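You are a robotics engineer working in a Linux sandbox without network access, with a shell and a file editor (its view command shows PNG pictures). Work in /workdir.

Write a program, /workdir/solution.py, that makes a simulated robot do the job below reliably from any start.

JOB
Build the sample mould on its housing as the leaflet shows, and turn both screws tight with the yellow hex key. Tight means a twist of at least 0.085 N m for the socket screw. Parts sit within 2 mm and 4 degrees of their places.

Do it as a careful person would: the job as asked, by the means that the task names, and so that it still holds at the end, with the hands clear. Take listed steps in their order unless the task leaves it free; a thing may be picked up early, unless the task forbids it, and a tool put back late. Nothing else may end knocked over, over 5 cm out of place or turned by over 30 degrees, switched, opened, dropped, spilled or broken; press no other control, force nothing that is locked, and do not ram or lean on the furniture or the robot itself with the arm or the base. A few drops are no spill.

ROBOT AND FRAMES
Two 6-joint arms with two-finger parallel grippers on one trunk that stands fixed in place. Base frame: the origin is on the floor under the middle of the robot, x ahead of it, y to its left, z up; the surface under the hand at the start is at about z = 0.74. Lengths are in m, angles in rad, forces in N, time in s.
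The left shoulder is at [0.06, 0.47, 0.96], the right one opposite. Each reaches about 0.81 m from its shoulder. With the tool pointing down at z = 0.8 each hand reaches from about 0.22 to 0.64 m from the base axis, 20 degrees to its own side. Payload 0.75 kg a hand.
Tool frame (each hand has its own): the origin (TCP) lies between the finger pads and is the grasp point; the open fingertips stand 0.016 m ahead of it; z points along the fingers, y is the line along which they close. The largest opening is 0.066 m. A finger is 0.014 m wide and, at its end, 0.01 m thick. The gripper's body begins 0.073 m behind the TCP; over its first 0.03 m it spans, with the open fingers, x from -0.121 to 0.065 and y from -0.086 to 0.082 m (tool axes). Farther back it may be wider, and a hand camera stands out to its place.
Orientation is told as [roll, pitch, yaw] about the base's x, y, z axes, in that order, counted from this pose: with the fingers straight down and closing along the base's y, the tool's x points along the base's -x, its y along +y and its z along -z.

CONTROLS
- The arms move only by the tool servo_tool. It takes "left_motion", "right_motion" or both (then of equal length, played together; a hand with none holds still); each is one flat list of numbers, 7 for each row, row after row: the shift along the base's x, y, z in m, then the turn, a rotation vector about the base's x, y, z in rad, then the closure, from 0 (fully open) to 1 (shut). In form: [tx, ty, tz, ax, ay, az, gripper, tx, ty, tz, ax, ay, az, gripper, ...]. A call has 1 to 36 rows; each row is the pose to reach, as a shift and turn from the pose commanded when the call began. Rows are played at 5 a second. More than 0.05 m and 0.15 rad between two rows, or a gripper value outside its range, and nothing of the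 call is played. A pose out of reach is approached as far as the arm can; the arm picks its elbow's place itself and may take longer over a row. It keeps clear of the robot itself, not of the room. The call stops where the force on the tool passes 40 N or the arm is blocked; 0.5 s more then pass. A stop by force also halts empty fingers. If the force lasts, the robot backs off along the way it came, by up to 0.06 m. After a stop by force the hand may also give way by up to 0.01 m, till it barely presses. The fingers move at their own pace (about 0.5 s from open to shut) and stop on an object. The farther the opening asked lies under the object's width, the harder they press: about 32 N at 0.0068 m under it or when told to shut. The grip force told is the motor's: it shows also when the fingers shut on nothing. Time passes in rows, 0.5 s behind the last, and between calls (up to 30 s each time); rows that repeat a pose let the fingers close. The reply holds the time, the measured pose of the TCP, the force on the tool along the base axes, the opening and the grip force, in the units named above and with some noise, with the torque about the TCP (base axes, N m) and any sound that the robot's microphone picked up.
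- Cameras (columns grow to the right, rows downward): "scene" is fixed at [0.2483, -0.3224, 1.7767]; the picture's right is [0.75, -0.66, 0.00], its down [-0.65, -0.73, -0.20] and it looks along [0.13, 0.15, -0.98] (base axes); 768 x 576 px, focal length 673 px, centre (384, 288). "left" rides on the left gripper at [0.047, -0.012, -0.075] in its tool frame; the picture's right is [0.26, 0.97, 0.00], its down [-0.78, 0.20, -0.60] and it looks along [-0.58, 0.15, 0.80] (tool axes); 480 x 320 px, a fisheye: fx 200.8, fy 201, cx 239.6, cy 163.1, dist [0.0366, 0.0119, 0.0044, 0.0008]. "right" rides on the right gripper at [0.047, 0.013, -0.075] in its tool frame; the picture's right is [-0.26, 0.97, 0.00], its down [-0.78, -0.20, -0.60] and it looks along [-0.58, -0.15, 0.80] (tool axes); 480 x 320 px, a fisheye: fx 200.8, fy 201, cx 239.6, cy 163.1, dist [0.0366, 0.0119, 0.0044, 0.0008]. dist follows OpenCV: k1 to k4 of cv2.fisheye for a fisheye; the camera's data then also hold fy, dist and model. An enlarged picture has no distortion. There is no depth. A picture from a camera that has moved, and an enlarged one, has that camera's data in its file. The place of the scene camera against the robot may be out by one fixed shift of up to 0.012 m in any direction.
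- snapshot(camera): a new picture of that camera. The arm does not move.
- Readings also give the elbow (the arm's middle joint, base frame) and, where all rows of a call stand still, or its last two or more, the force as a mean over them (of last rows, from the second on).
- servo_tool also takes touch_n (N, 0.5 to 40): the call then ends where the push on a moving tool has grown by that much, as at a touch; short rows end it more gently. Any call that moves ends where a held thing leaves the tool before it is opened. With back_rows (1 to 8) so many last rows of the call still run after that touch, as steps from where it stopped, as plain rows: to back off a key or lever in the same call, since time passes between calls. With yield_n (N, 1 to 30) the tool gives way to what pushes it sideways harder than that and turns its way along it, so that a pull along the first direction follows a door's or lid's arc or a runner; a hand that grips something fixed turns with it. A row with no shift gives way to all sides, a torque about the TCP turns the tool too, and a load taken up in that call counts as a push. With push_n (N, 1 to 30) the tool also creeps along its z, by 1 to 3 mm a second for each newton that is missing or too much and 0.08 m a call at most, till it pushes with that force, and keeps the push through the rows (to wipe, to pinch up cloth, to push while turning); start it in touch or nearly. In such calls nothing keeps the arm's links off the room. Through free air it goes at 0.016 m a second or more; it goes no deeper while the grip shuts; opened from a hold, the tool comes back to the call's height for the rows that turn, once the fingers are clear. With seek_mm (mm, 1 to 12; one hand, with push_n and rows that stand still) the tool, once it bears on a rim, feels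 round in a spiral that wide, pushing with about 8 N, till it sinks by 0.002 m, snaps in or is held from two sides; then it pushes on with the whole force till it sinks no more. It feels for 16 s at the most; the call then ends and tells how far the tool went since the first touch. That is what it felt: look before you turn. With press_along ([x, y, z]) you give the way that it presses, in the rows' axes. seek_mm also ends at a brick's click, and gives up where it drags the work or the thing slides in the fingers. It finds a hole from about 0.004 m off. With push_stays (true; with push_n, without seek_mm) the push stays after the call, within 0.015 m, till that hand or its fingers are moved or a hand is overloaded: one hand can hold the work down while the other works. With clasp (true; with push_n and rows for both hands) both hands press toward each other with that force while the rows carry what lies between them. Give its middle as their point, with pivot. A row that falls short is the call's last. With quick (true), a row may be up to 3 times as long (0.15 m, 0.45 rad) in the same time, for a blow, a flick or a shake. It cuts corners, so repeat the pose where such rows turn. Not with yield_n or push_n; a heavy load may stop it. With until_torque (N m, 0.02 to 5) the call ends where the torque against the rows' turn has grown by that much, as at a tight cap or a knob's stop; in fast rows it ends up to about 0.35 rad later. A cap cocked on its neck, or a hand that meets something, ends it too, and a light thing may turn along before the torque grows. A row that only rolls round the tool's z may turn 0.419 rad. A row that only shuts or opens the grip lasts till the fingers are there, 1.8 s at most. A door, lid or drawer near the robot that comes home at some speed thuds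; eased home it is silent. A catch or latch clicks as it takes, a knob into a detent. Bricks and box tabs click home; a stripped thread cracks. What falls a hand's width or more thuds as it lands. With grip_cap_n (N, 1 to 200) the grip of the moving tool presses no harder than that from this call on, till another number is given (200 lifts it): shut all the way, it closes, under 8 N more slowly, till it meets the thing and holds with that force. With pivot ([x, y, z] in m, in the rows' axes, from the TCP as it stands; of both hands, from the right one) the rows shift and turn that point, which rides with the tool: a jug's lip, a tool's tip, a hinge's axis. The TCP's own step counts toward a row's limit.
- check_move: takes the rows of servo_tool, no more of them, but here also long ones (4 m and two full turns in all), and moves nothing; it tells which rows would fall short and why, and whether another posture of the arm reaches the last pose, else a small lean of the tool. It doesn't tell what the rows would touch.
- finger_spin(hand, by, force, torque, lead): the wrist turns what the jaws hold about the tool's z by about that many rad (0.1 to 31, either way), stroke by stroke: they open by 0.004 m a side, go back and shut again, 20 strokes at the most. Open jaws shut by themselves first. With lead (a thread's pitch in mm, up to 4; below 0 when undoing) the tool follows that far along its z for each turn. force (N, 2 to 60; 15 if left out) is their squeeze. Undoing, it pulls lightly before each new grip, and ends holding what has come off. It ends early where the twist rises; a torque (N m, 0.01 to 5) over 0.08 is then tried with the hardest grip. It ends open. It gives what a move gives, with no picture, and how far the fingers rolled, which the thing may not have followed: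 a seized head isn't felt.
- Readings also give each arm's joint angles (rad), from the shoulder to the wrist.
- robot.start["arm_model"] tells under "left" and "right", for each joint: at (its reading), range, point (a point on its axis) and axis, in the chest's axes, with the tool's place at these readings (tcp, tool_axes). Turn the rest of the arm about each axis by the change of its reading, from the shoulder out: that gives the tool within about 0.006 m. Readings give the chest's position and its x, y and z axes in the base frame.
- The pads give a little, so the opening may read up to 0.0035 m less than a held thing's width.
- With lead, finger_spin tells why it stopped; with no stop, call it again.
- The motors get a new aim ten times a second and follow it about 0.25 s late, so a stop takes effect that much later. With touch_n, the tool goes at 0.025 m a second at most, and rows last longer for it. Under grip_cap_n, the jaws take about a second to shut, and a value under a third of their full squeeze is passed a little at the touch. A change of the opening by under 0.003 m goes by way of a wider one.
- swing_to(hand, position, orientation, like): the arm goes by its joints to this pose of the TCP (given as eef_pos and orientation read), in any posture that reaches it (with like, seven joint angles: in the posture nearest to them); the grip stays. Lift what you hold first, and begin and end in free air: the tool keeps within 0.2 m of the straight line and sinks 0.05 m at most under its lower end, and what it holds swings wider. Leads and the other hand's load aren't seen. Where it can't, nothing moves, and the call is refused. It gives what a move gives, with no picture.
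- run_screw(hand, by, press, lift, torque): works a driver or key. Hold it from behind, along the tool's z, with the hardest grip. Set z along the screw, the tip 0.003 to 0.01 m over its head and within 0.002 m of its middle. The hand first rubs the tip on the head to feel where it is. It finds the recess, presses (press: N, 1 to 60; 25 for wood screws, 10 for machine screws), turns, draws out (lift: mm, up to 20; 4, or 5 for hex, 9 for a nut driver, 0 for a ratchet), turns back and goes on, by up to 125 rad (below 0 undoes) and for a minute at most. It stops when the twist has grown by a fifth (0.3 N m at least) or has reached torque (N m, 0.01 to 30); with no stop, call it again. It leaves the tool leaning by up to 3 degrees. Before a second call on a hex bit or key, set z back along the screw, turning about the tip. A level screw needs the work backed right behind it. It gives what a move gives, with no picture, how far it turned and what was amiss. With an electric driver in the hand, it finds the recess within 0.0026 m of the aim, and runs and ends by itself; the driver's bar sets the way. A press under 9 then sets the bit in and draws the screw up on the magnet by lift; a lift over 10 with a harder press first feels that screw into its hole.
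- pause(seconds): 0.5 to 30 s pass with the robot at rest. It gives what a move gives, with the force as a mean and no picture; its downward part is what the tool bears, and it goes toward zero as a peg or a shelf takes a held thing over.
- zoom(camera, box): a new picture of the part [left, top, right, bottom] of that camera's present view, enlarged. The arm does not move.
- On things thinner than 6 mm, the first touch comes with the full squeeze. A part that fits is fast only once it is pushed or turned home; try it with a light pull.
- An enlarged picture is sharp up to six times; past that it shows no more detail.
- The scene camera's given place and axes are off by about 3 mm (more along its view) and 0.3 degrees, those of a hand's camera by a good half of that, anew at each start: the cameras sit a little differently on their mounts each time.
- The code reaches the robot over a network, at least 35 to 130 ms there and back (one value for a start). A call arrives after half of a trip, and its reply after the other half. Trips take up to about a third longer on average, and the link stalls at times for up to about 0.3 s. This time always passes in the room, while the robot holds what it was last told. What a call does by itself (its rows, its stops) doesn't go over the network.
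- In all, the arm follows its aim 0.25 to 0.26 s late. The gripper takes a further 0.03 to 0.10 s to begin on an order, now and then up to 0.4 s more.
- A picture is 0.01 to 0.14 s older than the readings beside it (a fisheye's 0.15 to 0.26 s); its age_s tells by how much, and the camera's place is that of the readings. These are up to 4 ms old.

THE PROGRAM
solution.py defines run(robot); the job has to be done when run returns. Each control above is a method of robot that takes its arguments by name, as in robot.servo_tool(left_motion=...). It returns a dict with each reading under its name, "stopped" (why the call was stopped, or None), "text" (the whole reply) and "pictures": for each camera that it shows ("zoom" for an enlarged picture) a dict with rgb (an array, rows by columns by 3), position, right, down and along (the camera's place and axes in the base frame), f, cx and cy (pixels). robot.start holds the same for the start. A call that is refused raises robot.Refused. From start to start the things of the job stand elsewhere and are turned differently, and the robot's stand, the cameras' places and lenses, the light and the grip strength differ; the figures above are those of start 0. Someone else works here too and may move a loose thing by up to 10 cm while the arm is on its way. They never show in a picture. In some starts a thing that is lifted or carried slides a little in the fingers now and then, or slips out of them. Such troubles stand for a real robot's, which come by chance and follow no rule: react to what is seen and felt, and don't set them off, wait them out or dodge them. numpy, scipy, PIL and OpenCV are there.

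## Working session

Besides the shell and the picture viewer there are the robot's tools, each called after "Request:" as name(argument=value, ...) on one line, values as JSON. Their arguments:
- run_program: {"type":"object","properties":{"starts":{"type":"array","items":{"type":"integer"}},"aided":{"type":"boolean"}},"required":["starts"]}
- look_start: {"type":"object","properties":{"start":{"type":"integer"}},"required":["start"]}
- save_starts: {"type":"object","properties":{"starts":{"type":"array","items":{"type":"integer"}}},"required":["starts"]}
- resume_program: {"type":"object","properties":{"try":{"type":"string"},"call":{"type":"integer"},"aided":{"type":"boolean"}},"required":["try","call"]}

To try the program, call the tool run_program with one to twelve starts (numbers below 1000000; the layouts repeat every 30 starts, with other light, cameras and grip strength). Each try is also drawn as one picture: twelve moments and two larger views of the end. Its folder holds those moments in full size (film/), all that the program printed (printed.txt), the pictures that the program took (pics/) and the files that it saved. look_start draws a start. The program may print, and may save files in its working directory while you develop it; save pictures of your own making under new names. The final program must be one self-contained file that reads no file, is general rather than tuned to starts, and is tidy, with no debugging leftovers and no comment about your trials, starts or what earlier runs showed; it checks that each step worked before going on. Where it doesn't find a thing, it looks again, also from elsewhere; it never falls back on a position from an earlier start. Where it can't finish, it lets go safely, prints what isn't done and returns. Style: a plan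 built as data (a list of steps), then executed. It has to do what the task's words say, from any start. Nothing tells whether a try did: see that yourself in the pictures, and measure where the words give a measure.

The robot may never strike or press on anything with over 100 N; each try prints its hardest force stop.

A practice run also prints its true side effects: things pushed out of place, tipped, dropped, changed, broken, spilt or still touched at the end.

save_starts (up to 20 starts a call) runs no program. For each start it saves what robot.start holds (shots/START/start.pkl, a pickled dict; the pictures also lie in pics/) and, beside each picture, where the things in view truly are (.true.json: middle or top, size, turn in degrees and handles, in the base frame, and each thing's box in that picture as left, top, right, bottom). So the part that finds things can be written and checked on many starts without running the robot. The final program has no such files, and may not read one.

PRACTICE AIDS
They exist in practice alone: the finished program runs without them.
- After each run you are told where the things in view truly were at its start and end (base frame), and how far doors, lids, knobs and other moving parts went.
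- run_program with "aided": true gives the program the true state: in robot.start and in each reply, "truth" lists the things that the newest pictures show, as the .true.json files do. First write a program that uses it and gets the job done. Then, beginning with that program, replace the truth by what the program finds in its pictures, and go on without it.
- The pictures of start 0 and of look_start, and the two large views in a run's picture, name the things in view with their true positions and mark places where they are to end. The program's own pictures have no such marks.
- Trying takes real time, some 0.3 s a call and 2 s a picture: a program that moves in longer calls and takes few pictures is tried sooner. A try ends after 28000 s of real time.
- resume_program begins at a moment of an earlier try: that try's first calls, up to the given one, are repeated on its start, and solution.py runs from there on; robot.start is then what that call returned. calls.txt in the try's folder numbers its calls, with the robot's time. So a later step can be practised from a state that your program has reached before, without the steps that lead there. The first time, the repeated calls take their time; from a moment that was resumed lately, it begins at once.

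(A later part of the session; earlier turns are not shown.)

```bash
cd /workdir && ls runs | tail -8 && free -m && df -h /workdir /tmp | cat && wc -l solution.py && tail -5 solution.py && ps aux --sort=-rss | head -5 | cut -c1-160
```

```text
029_start41
029_start47
030_start20
030_start21
030_start22
030_start901
030_start906
030_start913
               total        used        free      shared  buff/cache   available
Mem:            3987         257        3833          13          41        3730
Swap:              0           0           0
Filesystem      Size  Used Avail Use% Mounted on
/dev/vda        252G  4.0G   78G   5% /
/dev/vda        252G  4.0G   78G   5% /
2951 solution.py
            go += 1; log('PRINT Trouble', step.title, trouble); left = 0 if FORCED[0] else left + 1
            if not FORCED[0]: _print(CALLS[0], step.title, str(trouble)[:60])
            FORCED[0] = False; checkpoint(fitter, f'trouble{CALLS[0]}'); dump()
    return False
if DROPS: PLAN = PLAN[:16]; BUDGET[0] = 2400
USER       PID %CPU %MEM    VSZ   RSS TTY      STAT START   TIME COMMAND
root         1  0.5  0.3  67816 13256 ?        S<Ll 16:30   1:39 /process_api --firecracker-init --addr 0.0.0.0:2024 --max-ws-buffer-size 32768 --block-local-co
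agent     5630 33.3  0.1   7112  4236 ?        R    21:29   0:00 ps aux --sort=-rss
agent     5632  0.0  0.0   7696  3396 ?        S    21:29   0:00 cut -c1-160
```

```bash
cd /workdir && for r in runs/030_*; do echo "== $r: $(ls $r | tr '\n' ' ' | cut -c1-200)"; wc -l $r/log.txt $r/calls.txt 2>/dev/null | head -2; tail -n 2 $r/log.txt 2>/dev/null | cut -c1-200; cat $r/printed.txt 2>/dev/null | tail -3; stat -c '%y' $r/log.txt; done
```

```text
== runs/030_start20: log.txt ov pics printed.txt solution.py 
 10 runs/030_start20/log.txt
 10 total
[19 13s] seek ejector plate False [1.02 1.02 1.02] (array([ 0.343, -0.258,  0.74 ]), 34, 0)
[19 13s] seek core plate False [1.13 1.13 1.13] (array([ 0.591, -0.046,  0.74 ]), 86, 0)
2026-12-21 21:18:07.362187421 +0000
== runs/030_start21: log.txt ov pics printed.txt solution.py 
 12 runs/030_start21/log.txt
 12 total
[19 13s] seek key False [1.07 1.06 0.86] (array([ 0.361, -0.415,  0.744]), 90, 0)
[19 13s] seek insert False [1.12 1.12 1.11] (array([0.326, 0.029, 0.74 ]), 76, 0)
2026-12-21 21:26:27.838204669 +0000
== runs/030_start22: log.txt ov pics printed.txt solution.py 
 11 runs/030_start22/log.txt
 11 total
[19 12s] seek core plate False [1.18 1.18 1.18] (array([ 0.47, -0.01,  0.74]), 143, 0)
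[19 12s] seek key False [1.22 1.02 0.36] (array([ 0.313, -0.576,  0.744]), 90, 0)
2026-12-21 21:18:14.290187660 +0000
== runs/030_start901: log.txt ov pics printed.txt solution.py 
  9 runs/030_start901/log.txt
  9 total
[19 12s] seek retainer plate False [1.12 1.12 1.12] (array([0.423, 0.151, 0.74 ]), 39, 0)
[19 12s] seek ejector plate False [1.06 1.05 1.05] (array([0.341, 0.308, 0.74 ]), 47, 0)
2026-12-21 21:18:06.834187403 +0000
== runs/030_start906: log.txt ov pics printed.txt solution.py 
  9 runs/030_start906/log.txt
  9 total
[19 12s] seek retainer plate False [1.08 1.08 1.08] (array([0.45 , 0.263, 0.74 ]), -24, 0)
[19 12s] seek ejector plate False [1.14 1.14 1.14] (array([0.56 , 0.125, 0.74 ]), -17, 0)
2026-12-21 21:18:13.846187644 +0000
== runs/030_start913: log.txt ov pics printed.txt solution.py 
  12 runs/030_start913/log.txt
  12 total
[19 12s] seek key False [1.27 1.08 0.32] (array([ 0.433, -0.523,  0.744]), 90, 0)
[19 12s] seek insert False [ 1.12  1.08 -0.03] (array([ 0.279, -0.131,  0.74 ]), 145, 0)
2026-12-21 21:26:35.746204942 +0000
```

```bash
cd /workdir; wc -l src/*.py; cat m1.py; cat src/c_fit.py
```

```text
   155 src/a_kin.py
   192 src/b_shape.py
   259 src/c_fit.py
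   133 src/d_models.py
    41 src/d_things.py
    51 src/e_belief.py
   238 src/e_search.py
   231 src/f_arm.py
   243 src/g_cell.py
   149 src/g_survey.py
   213 src/h_grips.py
   330 src/j_handle.py
   245 src/k_build.py
   238 src/m_screws.py
    53 src/w_plan.py
   153 src/y_dev.py
  2924 total
from t4 import *
from s2 import load
import resource, tracemalloc
def rss(): 
    return [int(re.search(k+r':\s+(\d+)',s)[1])//1024 for k in ('VmRSS','VmHWM')]
class R: Refused=Exception
print('imports',rss())
d=load(int(sys.argv[1])); r=R(); r.start=d['start']; c=Fitter(r); d['tiles']=None
for arm,q in zip(c.arms,d['q']): arm.q=q; arm.T=arm.true_pose(q)
print('cell',rss()); tracemalloc.start()
v=View(d['big'],c.scene,c.screens()+[(PLATFORM,np.eye(4))])
_l=Surveyor.likeliest
def l(s,search,kind,f):
    tracemalloc.reset_peak(); t0=time.process_time(); b=_l(s,search,kind,f)
    print(kind,f,round(b[0],2),rss(),[x>>20 for x in tracemalloc.get_traced_memory()],search.coarse.size,list(search.coarse.maps),f'{time.process_time()-t0:.1f}s'); return b
Surveyor.likeliest=l
c.seek(v); print(c.missing(),rss(),[x>>20 for x in tracemalloc.get_traced_memory()])


# ---------------------------------------------------------------- pictures and edge fitting

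DIRECTIONS = 8


def camera_pose(picture):
    axes = np.array([picture['right'], picture['down'], picture['along']], float).T
    u, _, vt = np.linalg.svd(axes)
    return pose(picture['position'], u @ vt)


class View:
    """An undistorted picture, the node of its camera and the things that may block it."""

    def __init__(self, picture, node, screens=()):
        self.rgb = np.asarray(picture['rgb'])[..., :3]
        self.f = float(picture['f'])
        self.centre = np.array([picture['cx'], picture['cy']], float) - 0.5
        self.size = np.array(self.rgb.shape[1::-1])
        self.node, self.screens = node, list(screens)
        self.maps = {}

    @cached_property
    def smooth(self):
        return cv2.GaussianBlur(self.rgb.astype(np.float32), (0, 0), 0.8)

    @cached_property
    def edges(self):
        return oriented_edges(self.smooth)

    def part(self, low, high, scale=1.0):
        """The view between two corners, at another scale."""
        low = np.clip(low, 0, self.size - 16).astype(int)
        high = np.clip(high, low + 16, self.size).astype(int)
        rgb = cv2.resize(self.rgb[low[1]:high[1], low[0]:high[0]], None, fx=scale, fy=scale, interpolation=cv2.INTER_AREA)
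        cx, cy = (self.centre + 0.5 - low) * scale
        return View(dict(rgb=rgb, f=self.f * scale, cx=cx, cy=cy), self.node, self.screens)

    def around(self, points, margin):
        pixels = self.project(points)[0]
        return self.part(pixels.min(0) - margin, pixels.max(0) + margin)

    def project(self, points):
        local = carry(inv(self.node.world), points)
        depth = np.maximum(local[..., 2:], 1e-4)
        return self.centre + self.f * local[..., :2] / depth, local[..., 2]

    def inside(self, pixels, border=3):
        return np.all((pixels > border) & (pixels < self.size - 1 - border), -1)

    def on_plane(self, pixels, height):
        T = self.node.world
        flat_rays = (np.asarray(pixels, float) - self.centre) / self.f
        rays = np.concatenate([flat_rays, np.ones_like(flat_rays[..., :1])], -1) @ T[:3, :3].T
        return T[:3, 3] + rays * ((height - T[2, 3]) / rays[..., 2:])

    def colours(self, pixels):
        pixels = np.asarray(pixels, np.float32)
        grid = pixels.reshape(len(pixels), -1, 2)
        found = cv2.remap(self.smooth, grid[..., 0], grid[..., 1], cv2.INTER_LINEAR, borderMode=cv2.BORDER_REPLICATE)
        return found.reshape(pixels.shape[:-1] + (3,))

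    def edge_evidence(self, blur, directions, pixels):
        """How much of an edge lies across these directions near these pixels."""
        shrink = max(1, blur // 2)
        if blur not in self.maps:
            kernel = np.ones((2 * int(blur / 2 + 0.5) + 1,) * 2, np.uint8)
            self.maps[blur] = np.array([
                cv2.GaussianBlur(cv2.dilate(m, kernel)[::shrink, ::shrink], (0, 0), 0.6 * blur / shrink)
                for m in self.edges])
        maps = self.maps[blur]
        columns, rows = (np.clip((pixels[..., k] / shrink + 0.5).astype(np.int32), 0, maps.shape[2 - k] - 1)
                         for k in (0, 1))
        return maps[directions, rows, columns]

    def straight_evidence(self, blur, directions, pixels):
        """The same, less for edges that run the other way."""
        crossed = (directions + DIRECTIONS // 2) % DIRECTIONS
        return self.edge_evidence(blur, directions, pixels) - 0.5 * self.edge_evidence(blur, crossed, pixels)

    def clear(self, points, things):
        return in_sight(self.node.world[:3, 3], points, [(t.shape, t.world) for t in things], self.screens)


def in_sight(eye, points, bodies, screens):
    """Which points no body and no screen hides from the eye. Screens are less exact, so they count as larger."""
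    seen = np.ones(len(points), bool)
    lengths = np.linalg.norm(points - eye, axis=1)
    rays = (points - eye) / lengths[:, None]

    def passing(middle, radius):
        along = np.clip(rays @ middle, 0, lengths)
        return seen & (middle @ middle - along * (2 * rays @ middle - along) < (radius + 2 * MM) ** 2)

    for (shape, T), grown in [(b, -0.12 * MM) for b in bodies] + [(s, 0.3 * MM) for s in screens]:
        if not shape.solids or not passing(carry(T, shape.middle) - eye, shape.radius).any():
            continue
        local_eye, local = (eye - T[:3, 3]) @ T[:3, :3], (points - T[:3, 3]) @ T[:3, :3]
        for solid in shape.solids:
            near = passing(carry(T, solid.middle) - eye, solid.radius)
            if near.any() and solid.outside(local_eye) > grown:
                seen[near] = ~solid.hides(local_eye, local[near], grown)
    return seen


def oriented_edges(image, level=3.0):
    gx = cv2.Sobel(image, cv2.CV_32F, 1, 0, scale=1 / 8)
    gy = cv2.Sobel(image, cv2.CV_32F, 0, 1, scale=1 / 8)
    xx, yy, xy = (cv2.GaussianBlur(m.mean(2), (0, 0), 0.7) for m in (gx * gx, gy * gy, gx * gy))
    strength = np.sqrt(np.hypot(xx - yy, 2 * xy))
    weight = strength ** 2 / (strength ** 2 + level ** 2)
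    cos, sin = (xx - yy) / (strength ** 2 + 1e-6), 2 * xy / (strength ** 2 + 1e-6)
    angles = np.arange(DIRECTIONS, dtype=np.float32) * np.float32(2 * np.pi / DIRECTIONS)
    return np.array([weight * np.maximum(cos * np.cos(a) + sin * np.sin(a), 0) ** 2 for a in angles], np.float32)


class Trace:
    """The edge points of one thing in one view, and how they move with the free nodes."""

    def __init__(self, view, thing, others, free, spacing, whole=False):
        camera, T = view.node.world, thing.world
        eye = carry(inv(T), camera[:3, 3])
        step = spacing * max(norm(eye) - 0.03, 0.05) / view.f
        points, directions, numbers = thing.shape.edge_points(eye, step)
        points, directions = carry(T, points), directions @ T[:3, :3].T
        pixels, depth = view.project(points)
        along = view.project(points + 1e-4 * directions)[0] - pixels
        speed = np.linalg.norm(along, axis=1)
        keep = (whole | view.inside(pixels)) & (depth > 0.02) & (speed * depth > 0.2e-4 * view.f)
        keep[keep] = in_sight(camera[:3, 3], points[keep], [(t.shape, t.world) for t in others], () if whole else view.screens)
        self.view, self.thing = view, thing
        self.pixels, self.numbers, points = pixels[keep], numbers[keep], points[keep]
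        self.points, self.along = points, along[keep] / speed[keep, None]
        self.normals = self.along[:, ::-1] * [-1, 1]
        self.directions = np.round(np.arctan2(*self.normals.T[::-1]) / np.pi * DIRECTIONS).astype(int) % DIRECTIONS
        slope = (self.pixels - view.centre) / view.f
        lens = (camera[:3, :2].T[None] - slope[..., None] * camera[:3, 2]) * (view.f / depth[keep])[:, None, None]
        self.motion = np.zeros((len(points), 2, 6 * len(free)))
        for k, node in enumerate(free):
            sign = (node in thing.lineage()) - (node in view.node.lineage())
            if sign:
                W = node.world
                arms = np.cross((points - W[:3, 3])[:, None], lens)
                self.motion[..., 6 * k:6 * k + 6] = sign * np.concatenate([lens @ W[:3, :3], arms @ W[:3, :3]], -1)
        self.rows = np.einsum('ni,nij->nj', self.normals, self.motion)

    def search(self, reach):
        """The strongest few edges along each point's normal: their offsets and how sure each is."""
        steps = np.arange(-reach - 1.5, reach + 1.6, 0.5)
        line = self.pixels[:, None] + steps[None, :, None] * self.normals[:, None]
        profile = sum(self.view.colours(line + s * self.along[:, None]) for s in (-1.5, 0, 1.5)) / 3
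        slope = np.sqrt(((profile[:, 2:] - profile[:, :-2]) ** 2).mean(-1))
        left, middle, right = slope[:, :-2], slope[:, 1:-1], slope[:, 2:]
        peaks = np.where((middle > left) & (middle >= right), middle, 0)
        best = np.argsort(-peaks, 1)[:, :4]
        a, b, c, height = (np.take_along_axis(m, best, 1) for m in (left, middle, right, peaks))
        self.offsets = steps[2:-2][best] + 0.25 * (c - a) / np.maximum(2 * b - a - c, 1e-3) * (height > 0)
        self.sureness = height ** 2 / (height ** 2 + 2.5 ** 2) * np.sqrt(height / np.maximum(height[:, :1], 1e-6))


class Fit:
    """Moves the free nodes until the things' edges lie on the edges in the views."""

    def __init__(self, views, things, free, prior, blockers=()):
        self.views, self.things, self.free = list(views), list(things), list(free)
        self.blockers = list(dict.fromkeys(self.things + list(blockers)))
        self.start = [node.T.copy() for node in self.free]
        self.prior = self.covariance = prior
        self.support, self.seen = {}, {}

    def traces(self, spacing):
        found = [Trace(view, thing, self.blockers, self.free, spacing) for view in self.views for thing in self.things]
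        return [trace for trace in found if len(trace.pixels) > 2]

    def offset(self):
        steps = [inv(T) @ node.T for T, node in zip(self.start, self.free)]
        return np.concatenate([np.r_[S[:3, 3], rotvec(S)] for S in steps])

    def move(self, step):
        for node, part in zip(self.free, step.reshape(-1, 6)):
            Node.correct(node, part)

    def undo(self):
        for T, node in zip(self.start, self.free):
            node.T = T.copy()

    def run(self, tries=800):
        """Search as widely as the prior asks for, then refine."""
        traces = self.traces(9)
        if traces:
            root = np.linalg.cholesky(self.prior)
            rows = np.vstack([t.rows for t in traces]) @ root
            sweeps, ways = np.linalg.svd(rows / np.sqrt(len(rows)), full_matrices=False)[1:]
            if norm(sweeps) > 2.5:
                self.rough(traces, root @ ways[sweeps > 0.5][:8].T, norm(sweeps), tries)
            self.fine((7, 4, 3) if norm(sweeps) > 1.2 else (4, 3))
        return self

    def rough(self, traces, root, sweep, tries):
        """A random search over the prior, narrowing round the best guesses."""
        random = np.random.default_rng(0)
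        size = root.shape[1]
        guesses = random.standard_normal((tries, size)) * random.choice([0.7, 1.4], (tries, 1))
        guesses[0] = 0
        count = sum(len(t.pixels) for t in traces)
        for blur in [b for b in (12, 8, 8, 5, 5, 3, 3, 2, 2) if b <= max(3, 0.7 * sweep)]:
            score = -0.004 * (guesses ** 2).sum(1)
            for t in traces:
                moves = (t.motion @ root).reshape(-1, size).astype(np.float32)
                at = (guesses.astype(np.float32) @ moves.T).reshape(tries, -1, 2) + t.pixels.astype(np.float32)
                score = score + t.view.edge_evidence(blur, t.directions, at).sum(1) / count
            best = guesses[np.argsort(-score)[:tries // 25]]
            parents = best[(random.random(tries) ** 2 * len(best)).astype(int)]
            mix = best[random.integers(len(best), size=tries)] - best[random.integers(len(best), size=tries)]
            guesses = parents + mix * random.random((tries, 1)) * 0.7 + random.standard_normal((tries, size)) * min(
                0.3, 0.25 * blur / sweep)
            guesses[:len(best)] = best
        self.move(root @ guesses[0])

    def fine(self, reaches=(8, 4, 3)):
        """Least squares on the edges found near each point, each weighed by how well it agrees."""
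        information = np.linalg.inv(self.prior)
        for reach in reaches:
            traces = self.traces(5)
            self.support, self.seen = dict.fromkeys(self.things, 0.0), dict.fromkeys(self.things, 0)
            if not traces:
                break
            for t in traces:
                t.search(reach)
            rows = np.vstack([t.rows for t in traces])
            offsets = np.vstack([t.offsets for t in traces])
            sureness = np.vstack([t.sureness for t in traces])
            share = np.concatenate([1 / np.sqrt(np.bincount(t.numbers)[t.numbers]) for t in traces])
            pull, step = information @ self.offset(), np.zeros(len(information))
            for width in np.geomspace(reach / 2, max(0.8, reach / 6), 7):
                misses = offsets - (rows @ step)[:, None]
                likely = sureness * np.exp(-0.5 * (misses / width) ** 2)
                weights = likely / (likely.sum(1, keepdims=True) + 0.15)
                scaled = weights * share[:, None] / max(0.6, 0.5 * width) ** 2
                normal = rows.T @ (rows * scaled.sum(1)[:, None]) + information
                step = np.linalg.solve(normal, rows.T @ (scaled * offsets).sum(1) - pull)
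            self.covariance = np.linalg.inv(normal)
            self.move(step)
            hits = (sureness * np.exp(-0.5 * (misses / 1.2) ** 2)).max(1)
            for t, part in zip(traces, np.split(hits, np.cumsum([len(t.pixels) for t in traces]))):
                self.support[t.thing] += part.sum()
                self.seen[t.thing] += len(part)
        return self

    def quality(self, things=None):
        """The share of the things' visible edges that the views bear out."""
        things = self.things if things is None else things
        return sum(self.support.get(t, 0) for t in things) / (sum(self.seen.get(t, 0) for t in things) + 5)

    def spread(self, node):
        k = 6 * self.free.index(node)
        return self.covariance[k:k + 6, k:k + 6]
```

```bash
cd /workdir; cat src/e_search.py; free -m; ps aux --sort=-rss | head -5
```

```text
# ---------------------------------------------------------------- searching a picture for things

# How many there are, their hue in degrees (or 'dark' or 'grey'), their turns of symmetry, and whether they tip over.
Sort = namedtuple('Sort', 'count colour folds tips')
SORTS = {
    'leaflet': Sort(1, 'white', 1, False), 'housing': Sort(1, 'grey', 2, False), 'pin rack': Sort(1, 'dark', 1, False),
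    'screw rack': Sort(1, 'dark', 1, False), 'key stand': Sort(1, 'dark', 2, False),
    'cavity plate': Sort(1, -149, 2, False), 'retainer plate': Sort(1, 6, 2, False), 'ejector plate': Sort(1, 140, 2, False),
    'core plate': Sort(1, 'grey', 2, False), 'key': Sort(1, 54, 2, True), 'insert': Sort(1, 38, 2, False),
    'bush': Sort(1, 'grey', 2, True), 'spring': Sort(2, 53, 12, True), 'pin': Sort(2, 'grey', 12, True),
    'screw': Sort(2, 'grey', 12, True),
}
FURNITURE = ('leaflet', 'housing', 'pin rack', 'screw rack', 'key stand')
BERTHS = {'pin': ('pin rack', [(-55, 0, 4), (-18, 0, 4)]), 'key': ('key stand', [(0, 0, 4)])}


@lru_cache(None)
def laden(kind):
    """A thing's shape; a rack's with all that belongs in it."""
    shape = Shape().join(SHAPES[kind], (0, 0, 0))
    for guest, (rack, places) in BERTHS.items():
        for place in places if rack == kind else ():
            shape.join(SHAPES[guest], place)
    return shape


@lru_cache(None)
def attitudes_of(kind):
    """The ways in which a thing rests on a level surface, upright first."""
    shape, sort = SHAPES[kind], SORTS[kind]
    planes = ConvexHull(shape.corners).equations
    heights = -(planes[:, :3] @ shape.middle + planes[:, 3])
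    attitudes = [np.eye(4)]
    for normal, height in zip(planes[:, :3], heights) if sort.tips else ():
        stable = height < 0.022 and (planes[:, :3] @ normal * height <= heights + 1e-6).all()
        if stable and (normal[2] < 0.9 or kind in ('bush', 'screw')) and all(abs(normal[2] + T[2, 2]) > 0.06 for T in attitudes):
            R = Rotation.align_vectors([-UP], [normal])[0].as_matrix()
            attitudes.append(pose(UP * height - R @ shape.middle, R))
    return attitudes


def grounded(kind, turn):
    """The pose in which a thing, turned so, touches the level, with its middle over the origin."""
    shape, R = SHAPES[kind], rot(turn)
    return pose(-UP * ((shape.corners - shape.middle) @ R[2]).min() - R @ shape.middle, R)


def leanings_of(kind):
    """The attitudes of a part that has fallen."""
    return [grounded(kind, heading(k * np.pi / count) * tilt * DEG)
            for tilt, count in ((12, 3), (24, 4), (36, 6), (52, 4), (70, 4), (90, 2), (180, 1)) for k in range(count)]


def levelled(kind, T):
    """The nearest pose in which a part lies flat on the table, either way up."""
    R = Rotation.align_vectors([UP * np.copysign(1, T[2, 2])], [T[:3, 2]])[0] * Rotation.from_matrix(T[:3, :3])
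    return shifted(grounded(kind, R.as_rotvec()), np.r_[carry(T, SHAPES[kind].middle)[:2], TABLE])


def lies_flat(kind, T):
    return abs(T[2, 2]) > np.cos(3 * DEG) and abs(T[2, 3] - levelled(kind, T)[2, 3]) < 4 * MM


def flip_of(kind):
    return turned(np.eye(4), (np.pi, 0, 0), UP * BLOCKS[kind] * MM)


def askew(thing, eye, across, along, turn):
    """The spread of a part that may be off by so many mm across and along the line of sight, and turned any way."""
    ray = thing.world[:3, :3].T @ unit(thing.middle - eye)
    return spread_of(across, turn) + np.outer(np.r_[ray, 0, 0, 0], np.r_[ray, 0, 0, 0]) * (along * MM) ** 2


class Search:
    """Tries a thing's edges and colour at the likely spots that a view shows, and fits the best guesses."""

    def __init__(self, view, area):
        self.view, self.area = view, area
        self.eye = view.node.world[:3, 3]
        spots = self.grid(0.01)
        pixels, depths = view.project(spots)
        self.coarse = view.part(pixels.min(0) - 0.15 * view.f, pixels.max(0) + 0.15 * view.f,
                                min(1.0, 1400 * np.median(depths) / view.f))
        self.scale = self.coarse.f / np.median(depths)
        table = np.median(self.coarse.colours(self.coarse.project(spots[view.clear(spots, [])])[0]), 0)
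        red, green, blue = np.moveaxis(np.log((self.coarse.smooth + 10) / (table + 10)), -1, 0)
        self.tint, self.light = red - (green + blue) / 2 + 0.866j * (green - blue), (red + green + blue) / 3
        self.busy = oriented_edges(self.coarse.smooth, 10).max(0)

    def grid(self, step, margin=0.0):
        (x0, x1), (y0, y1) = self.area
        spots = np.stack(np.meshgrid(np.arange(x0, x1, step), np.arange(y0, y1, step), TABLE), -1).reshape(-1, 3)
        pixels, depths = self.view.project(spots)
        return spots[self.view.inside(pixels, -margin * self.view.f / np.maximum(depths, 0.1)[:, None]) & (depths > 0.05)]

    def lookup(self, image, pixels):
        at = np.clip(pixels + 0.5, 0, self.coarse.size - 1).astype(np.int32)
        return image[at[..., 1], at[..., 0]]

    def likeness(self, colour):
        """How well each pixel has this colour."""
        strength = np.abs(self.tint)
        if isinstance(colour, str):
            shade = {'dark': -self.light / 0.35, 'white': 1 + self.light / 0.1, 'grey': 1}[colour]
            return np.clip(2 - strength / 0.15, 0, 1) * np.clip(shade, 0, 1)
        astray = np.abs(wrap(np.angle(self.tint) - colour * DEG)) / DEG
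        return np.clip(strength / 0.25, 0, 1) * np.clip(2 - astray / 10, 0, 1)

    def cover(self, bodies, grown):
        """The pixels that these bodies fill, grown by so many metres."""
        filled = np.zeros(self.coarse.size[::-1], np.uint8)
        for shape, T in bodies:
            for solid in shape.solids:
                pixels, depths = self.coarse.project(carry(T, solid.corners))
                if depths.min() > 0.005:
                    outline = cv2.convexHull(pixels.astype(np.int32))
                    cv2.fillConvexPoly(filled, outline, 1)
                    cv2.polylines(filled, [outline], True, 1, max(1, int(2 * grown * self.scale)))
        return filled

    def shifted_pixels(self, points, shifts):
        R = self.coarse.node.world[:3, :3]
        local = ((points - self.eye) @ R).astype(np.float32) + (shifts @ R).astype(np.float32)[:, None]
        return np.float32(self.coarse.centre) + np.float32(self.coarse.f) * local[..., :2] / local[..., 2:]

    def along_rays(self, spots, rise):
        return spots + (self.eye - spots) * rise / (self.eye[2] - spots[:, 2:])

    def promising(self, kind, spots, evidence, most=1500):
        """The spots at which this evidence gathers to about the thing's size."""
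        if SHAPES[kind].radius > 0.1:
            return spots
        reach = 2 * int(0.8 * SHAPES[kind].radius * self.scale) + 1
        blob = cv2.blur(evidence, (reach, reach)) - 0.8 * cv2.blur(evidence, (2 * reach + 1, 2 * reach + 1))
        blob = self.lookup(blob, self.coarse.project(spots + SHAPES[kind].middle * UP)[0])
        best = np.argsort(-blob)[:most]
        return spots[best[blob[best] > 0.15 * blob.max(initial=0)]]

    def lots(self, kind, known, step, free, likeness):
        """Where a thing may stand: each lot of spots with its attitudes, the pixels that count, and a doubt."""
        attitudes, everywhere = attitudes_of(kind), np.ones_like(free)
        rack, places = BERTHS.get(kind, (None, None))
        for thing in known:
            if thing.kind == rack:
                yield carry(thing.world, np.array(places) * MM), attitudes[:1], everywhere, -0.2
        coloured = SORTS[kind].colour != 'grey'
        spots, evidence = self.grid(step, SHAPES[kind].radius / 2), likeness * (1 if coloured else self.busy)
        yield self.promising(kind, spots, evidence * free), attitudes, free, 0.0
        tops = [np.zeros((0, 3))]
        for thing in known if kind not in FURNITURE and SHAPES[kind].radius < 0.04 else ():
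            for solid in thing.shape.solids if 0.05 < thing.shape.radius < 0.2 and thing.kind != 'key' else ():
                local = carry(inv(thing.world), spots) * [1, 1, 0] + UP * solid.corners[:, 2].max()
                local = local[np.linalg.norm((local - solid.middle)[:, :2], axis=1) < solid.radius]
                tops.append(carry(thing.world, local[(local @ solid.planes[:, :3].T + solid.planes[:, 3]).max(1) < 1e-4]))
        yield self.promising(kind, np.vstack(tops), evidence), attitudes, everywhere, 0.1 if coloured else 0.35

    def fallen_lots(self, kind, known, step, free, likeness):
        """Where a part may have fallen: anywhere, and also onto the housing."""
        grey = SORTS[kind].colour == 'grey'
        spots = self.promising(kind, self.grid(step), likeness * (self.busy * free if grey else 1), 150)
        perches = self.along_rays(spots, 0.05)
        near = [np.linalg.norm(perches - t.middle, axis=1) < 0.09 for t in known if t.kind == 'housing']
        yield np.vstack([spots] + [perches[which] for which in near]), leanings_of(kind), np.ones_like(free), 0.05 + 0.1 * grey

    def guesses(self, kind, spots, attitudes, counted, likeness, step):
        """The thing at these spots, in these attitudes and at every heading; the likeliest first."""
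        shape, found = laden(kind), []
        blur = int(np.clip(round(0.7 * step * self.scale), 2, 12))
        cells = np.floor((self.coarse.project(spots)[0] - self.coarse.centre) / self.coarse.f / 0.3) @ [1, 100]
        for attitude in attitudes:
            folds = SORTS[kind].folds if abs(attitude[2, 2]) > 0.99 else 1
            count = 1 if folds == 12 else int(np.clip(np.pi * shape.radius / step, 12, 90) / folds)
            rise = (carry(attitude, shape.middle) - shape.middle)[2]
            feet = self.along_rays(spots, rise) - UP * rise
            for yaw, cell in product(np.arange(count) * 2 * np.pi / folds / count, np.unique(cells)):
                here = feet[cells == cell]
                probe = Node(flat(np.median(here, 0), yaw) @ attitude, shape=shape)
                if kind == 'leaflet' and probe.T[0, 1] < 0.7:
                    continue
                shifts = here - np.median(here, 0)
                trace = Trace(self.coarse, probe, [probe], [], max(4, shape.radius * self.scale / 5), whole=True)
                pixels = self.shifted_pixels(trace.points, shifts)
                edges = self.coarse.straight_evidence(blur, trace.directions, pixels)
                weights = self.lookup(counted, pixels) * self.coarse.inside(pixels)
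                tint = self.lookup(likeness, self.shifted_pixels(carry(probe.T, shape.inner), shifts)).mean(1)
                scores = ((edges - 0.1) * weights).sum(1) / (len(trace.points) + 1) + 0.3 * tint
                found += [(scores[k], shifted(probe.T, shifts[k])) for k in np.argsort(-scores)[:12]]
        return [T for _, T in sorted(found, key=lambda guess: -guess[0])]

    def appraise(self, probe, known, step, free, likeness, fallen):
        """Fit one guess. Its worth grows with its edges and its colour, and falls with clutter round it."""
        tipped, back = tilt_of(probe.T) > 0.05, probe.T[:3, :3].T
        spread = spread_of((step / MM, step / MM, 0.1 + tipped), (0.1 + 4 * tipped, 0.1 + 4 * tipped,
                                                                 min(step / probe.shape.radius / DEG, 12)), back)
        if fallen:
            spread = askew(probe, self.eye, step / MM, 15, 8)
        view = self.view.around(probe.corners, 3 * step * self.view.f / norm(probe.middle - self.eye))
        if probe.kind == 'leaflet':
            view = self.coarse
        fit = Fit([view], [probe], [probe], spread, known).run(1000 if fallen else 200)
        body = [(probe.shape, probe.T)]
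        inner = carry(probe.T, probe.shape.inner)
        if any(t.shape.distance(carry(inv(t.world), np.vstack([inner, probe.middle])), MM) < -2 * MM for t in known
               if not fallen and t.kind != BERTHS.get(probe.kind, [None])[0]):
            return -1.0
        seen, whole = Trace(view, probe, [probe] + known, [], 3), Trace(view, probe, [probe], [], 3, whole=True)
        edges = view.straight_evidence(1, seen.directions, seen.pixels).sum()
        edges /= np.sqrt((len(seen.pixels) + 10) * (len(whole.pixels) + 10))
        halo = (self.cover(body, 0.008) > self.cover(body, 0.003)) & (free > 0)
        clutter = 1.5 * self.busy[halo].sum() / (halo.sum() + 50)
        if not isinstance(SORTS[probe.kind].colour, str):
            rim = (self.cover(body, 0.005) > self.cover(body, 0.001)) & (free > 0)
            clutter += likeness[rim].sum() / (rim.sum() + 50)
        tint = self.lookup(likeness, self.coarse.project(inner)[0]).mean()
        return edges + 0.3 * (tint - 1) - clutter + 0.5 * fit.quality()

    def find(self, kind, known, fallen=False):
        """Guesses at one more thing of this kind, each with its worth."""
        step = np.clip(laden(kind).radius / 7, 0.002, 0.012)
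        free = 1 - self.cover([(t.shape, t.world) for t in known] + self.view.screens, 0.002)
        likeness, options = self.likeness(SORTS[kind].colour), []
        for spots, attitudes, counted, doubt in (self.fallen_lots if fallen else self.lots)(kind, known, step, free, likeness):
            tried = []
            for T in self.guesses(kind, spots, attitudes, counted, likeness, step):
                probe = Thing(kind, T)
                probe.shape = laden(kind)
                facing = T[:2, 0] if SORTS[kind].folds == 1 else T[:2, 2]
                outline = np.r_[probe.corners.min(0), probe.corners.max(0), 0.1 * T[2, 2], probe.shape.radius * facing]
                if all(np.abs(outline - other).max() > 2 * step for other in tried):
                    tried.append(outline)
                    worth = self.appraise(probe, known, step, counted if doubt > 0 and not fallen else free, likeness, fallen)
                    sunk = max(TABLE - 5 * MM - probe.corners[:, 2].min(), 0) * fallen
                    options.append((worth - doubt - (0.02 if fallen else 0.06) * tilt_of(T) - sunk / 0.03, probe.T))
                if len(tried) >= min(5 + 2 * len(attitudes), 20):
                    break
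        return options
               total        used        free      shared  buff/cache   available
Mem:            3987         345        3595          13         268        3641
Swap:              0           0           0
USER       PID %CPU %MEM    VSZ   RSS TTY      STAT START   TIME COMMAND
root         1  0.5  0.3  67812 13276 ?        S<Ll 16:30   1:40 /process_api --firecracker-init --addr 0.0.0.0:2024 --max-ws-buffer-size 32768 --block-local-connections --log-vsock-port 5002 --control-vsock-port 5001 --listen-vsock-port 2024 --tcp-readiness-only --auth-required
agent     5791  100  0.1   7112  4216 ?        R    21:33   0:00 ps aux --sort=-rss
agent      874  0.0  0.0   6056  3520 ?        Ss   16:32   0:00 bash /dev/fd/3
```

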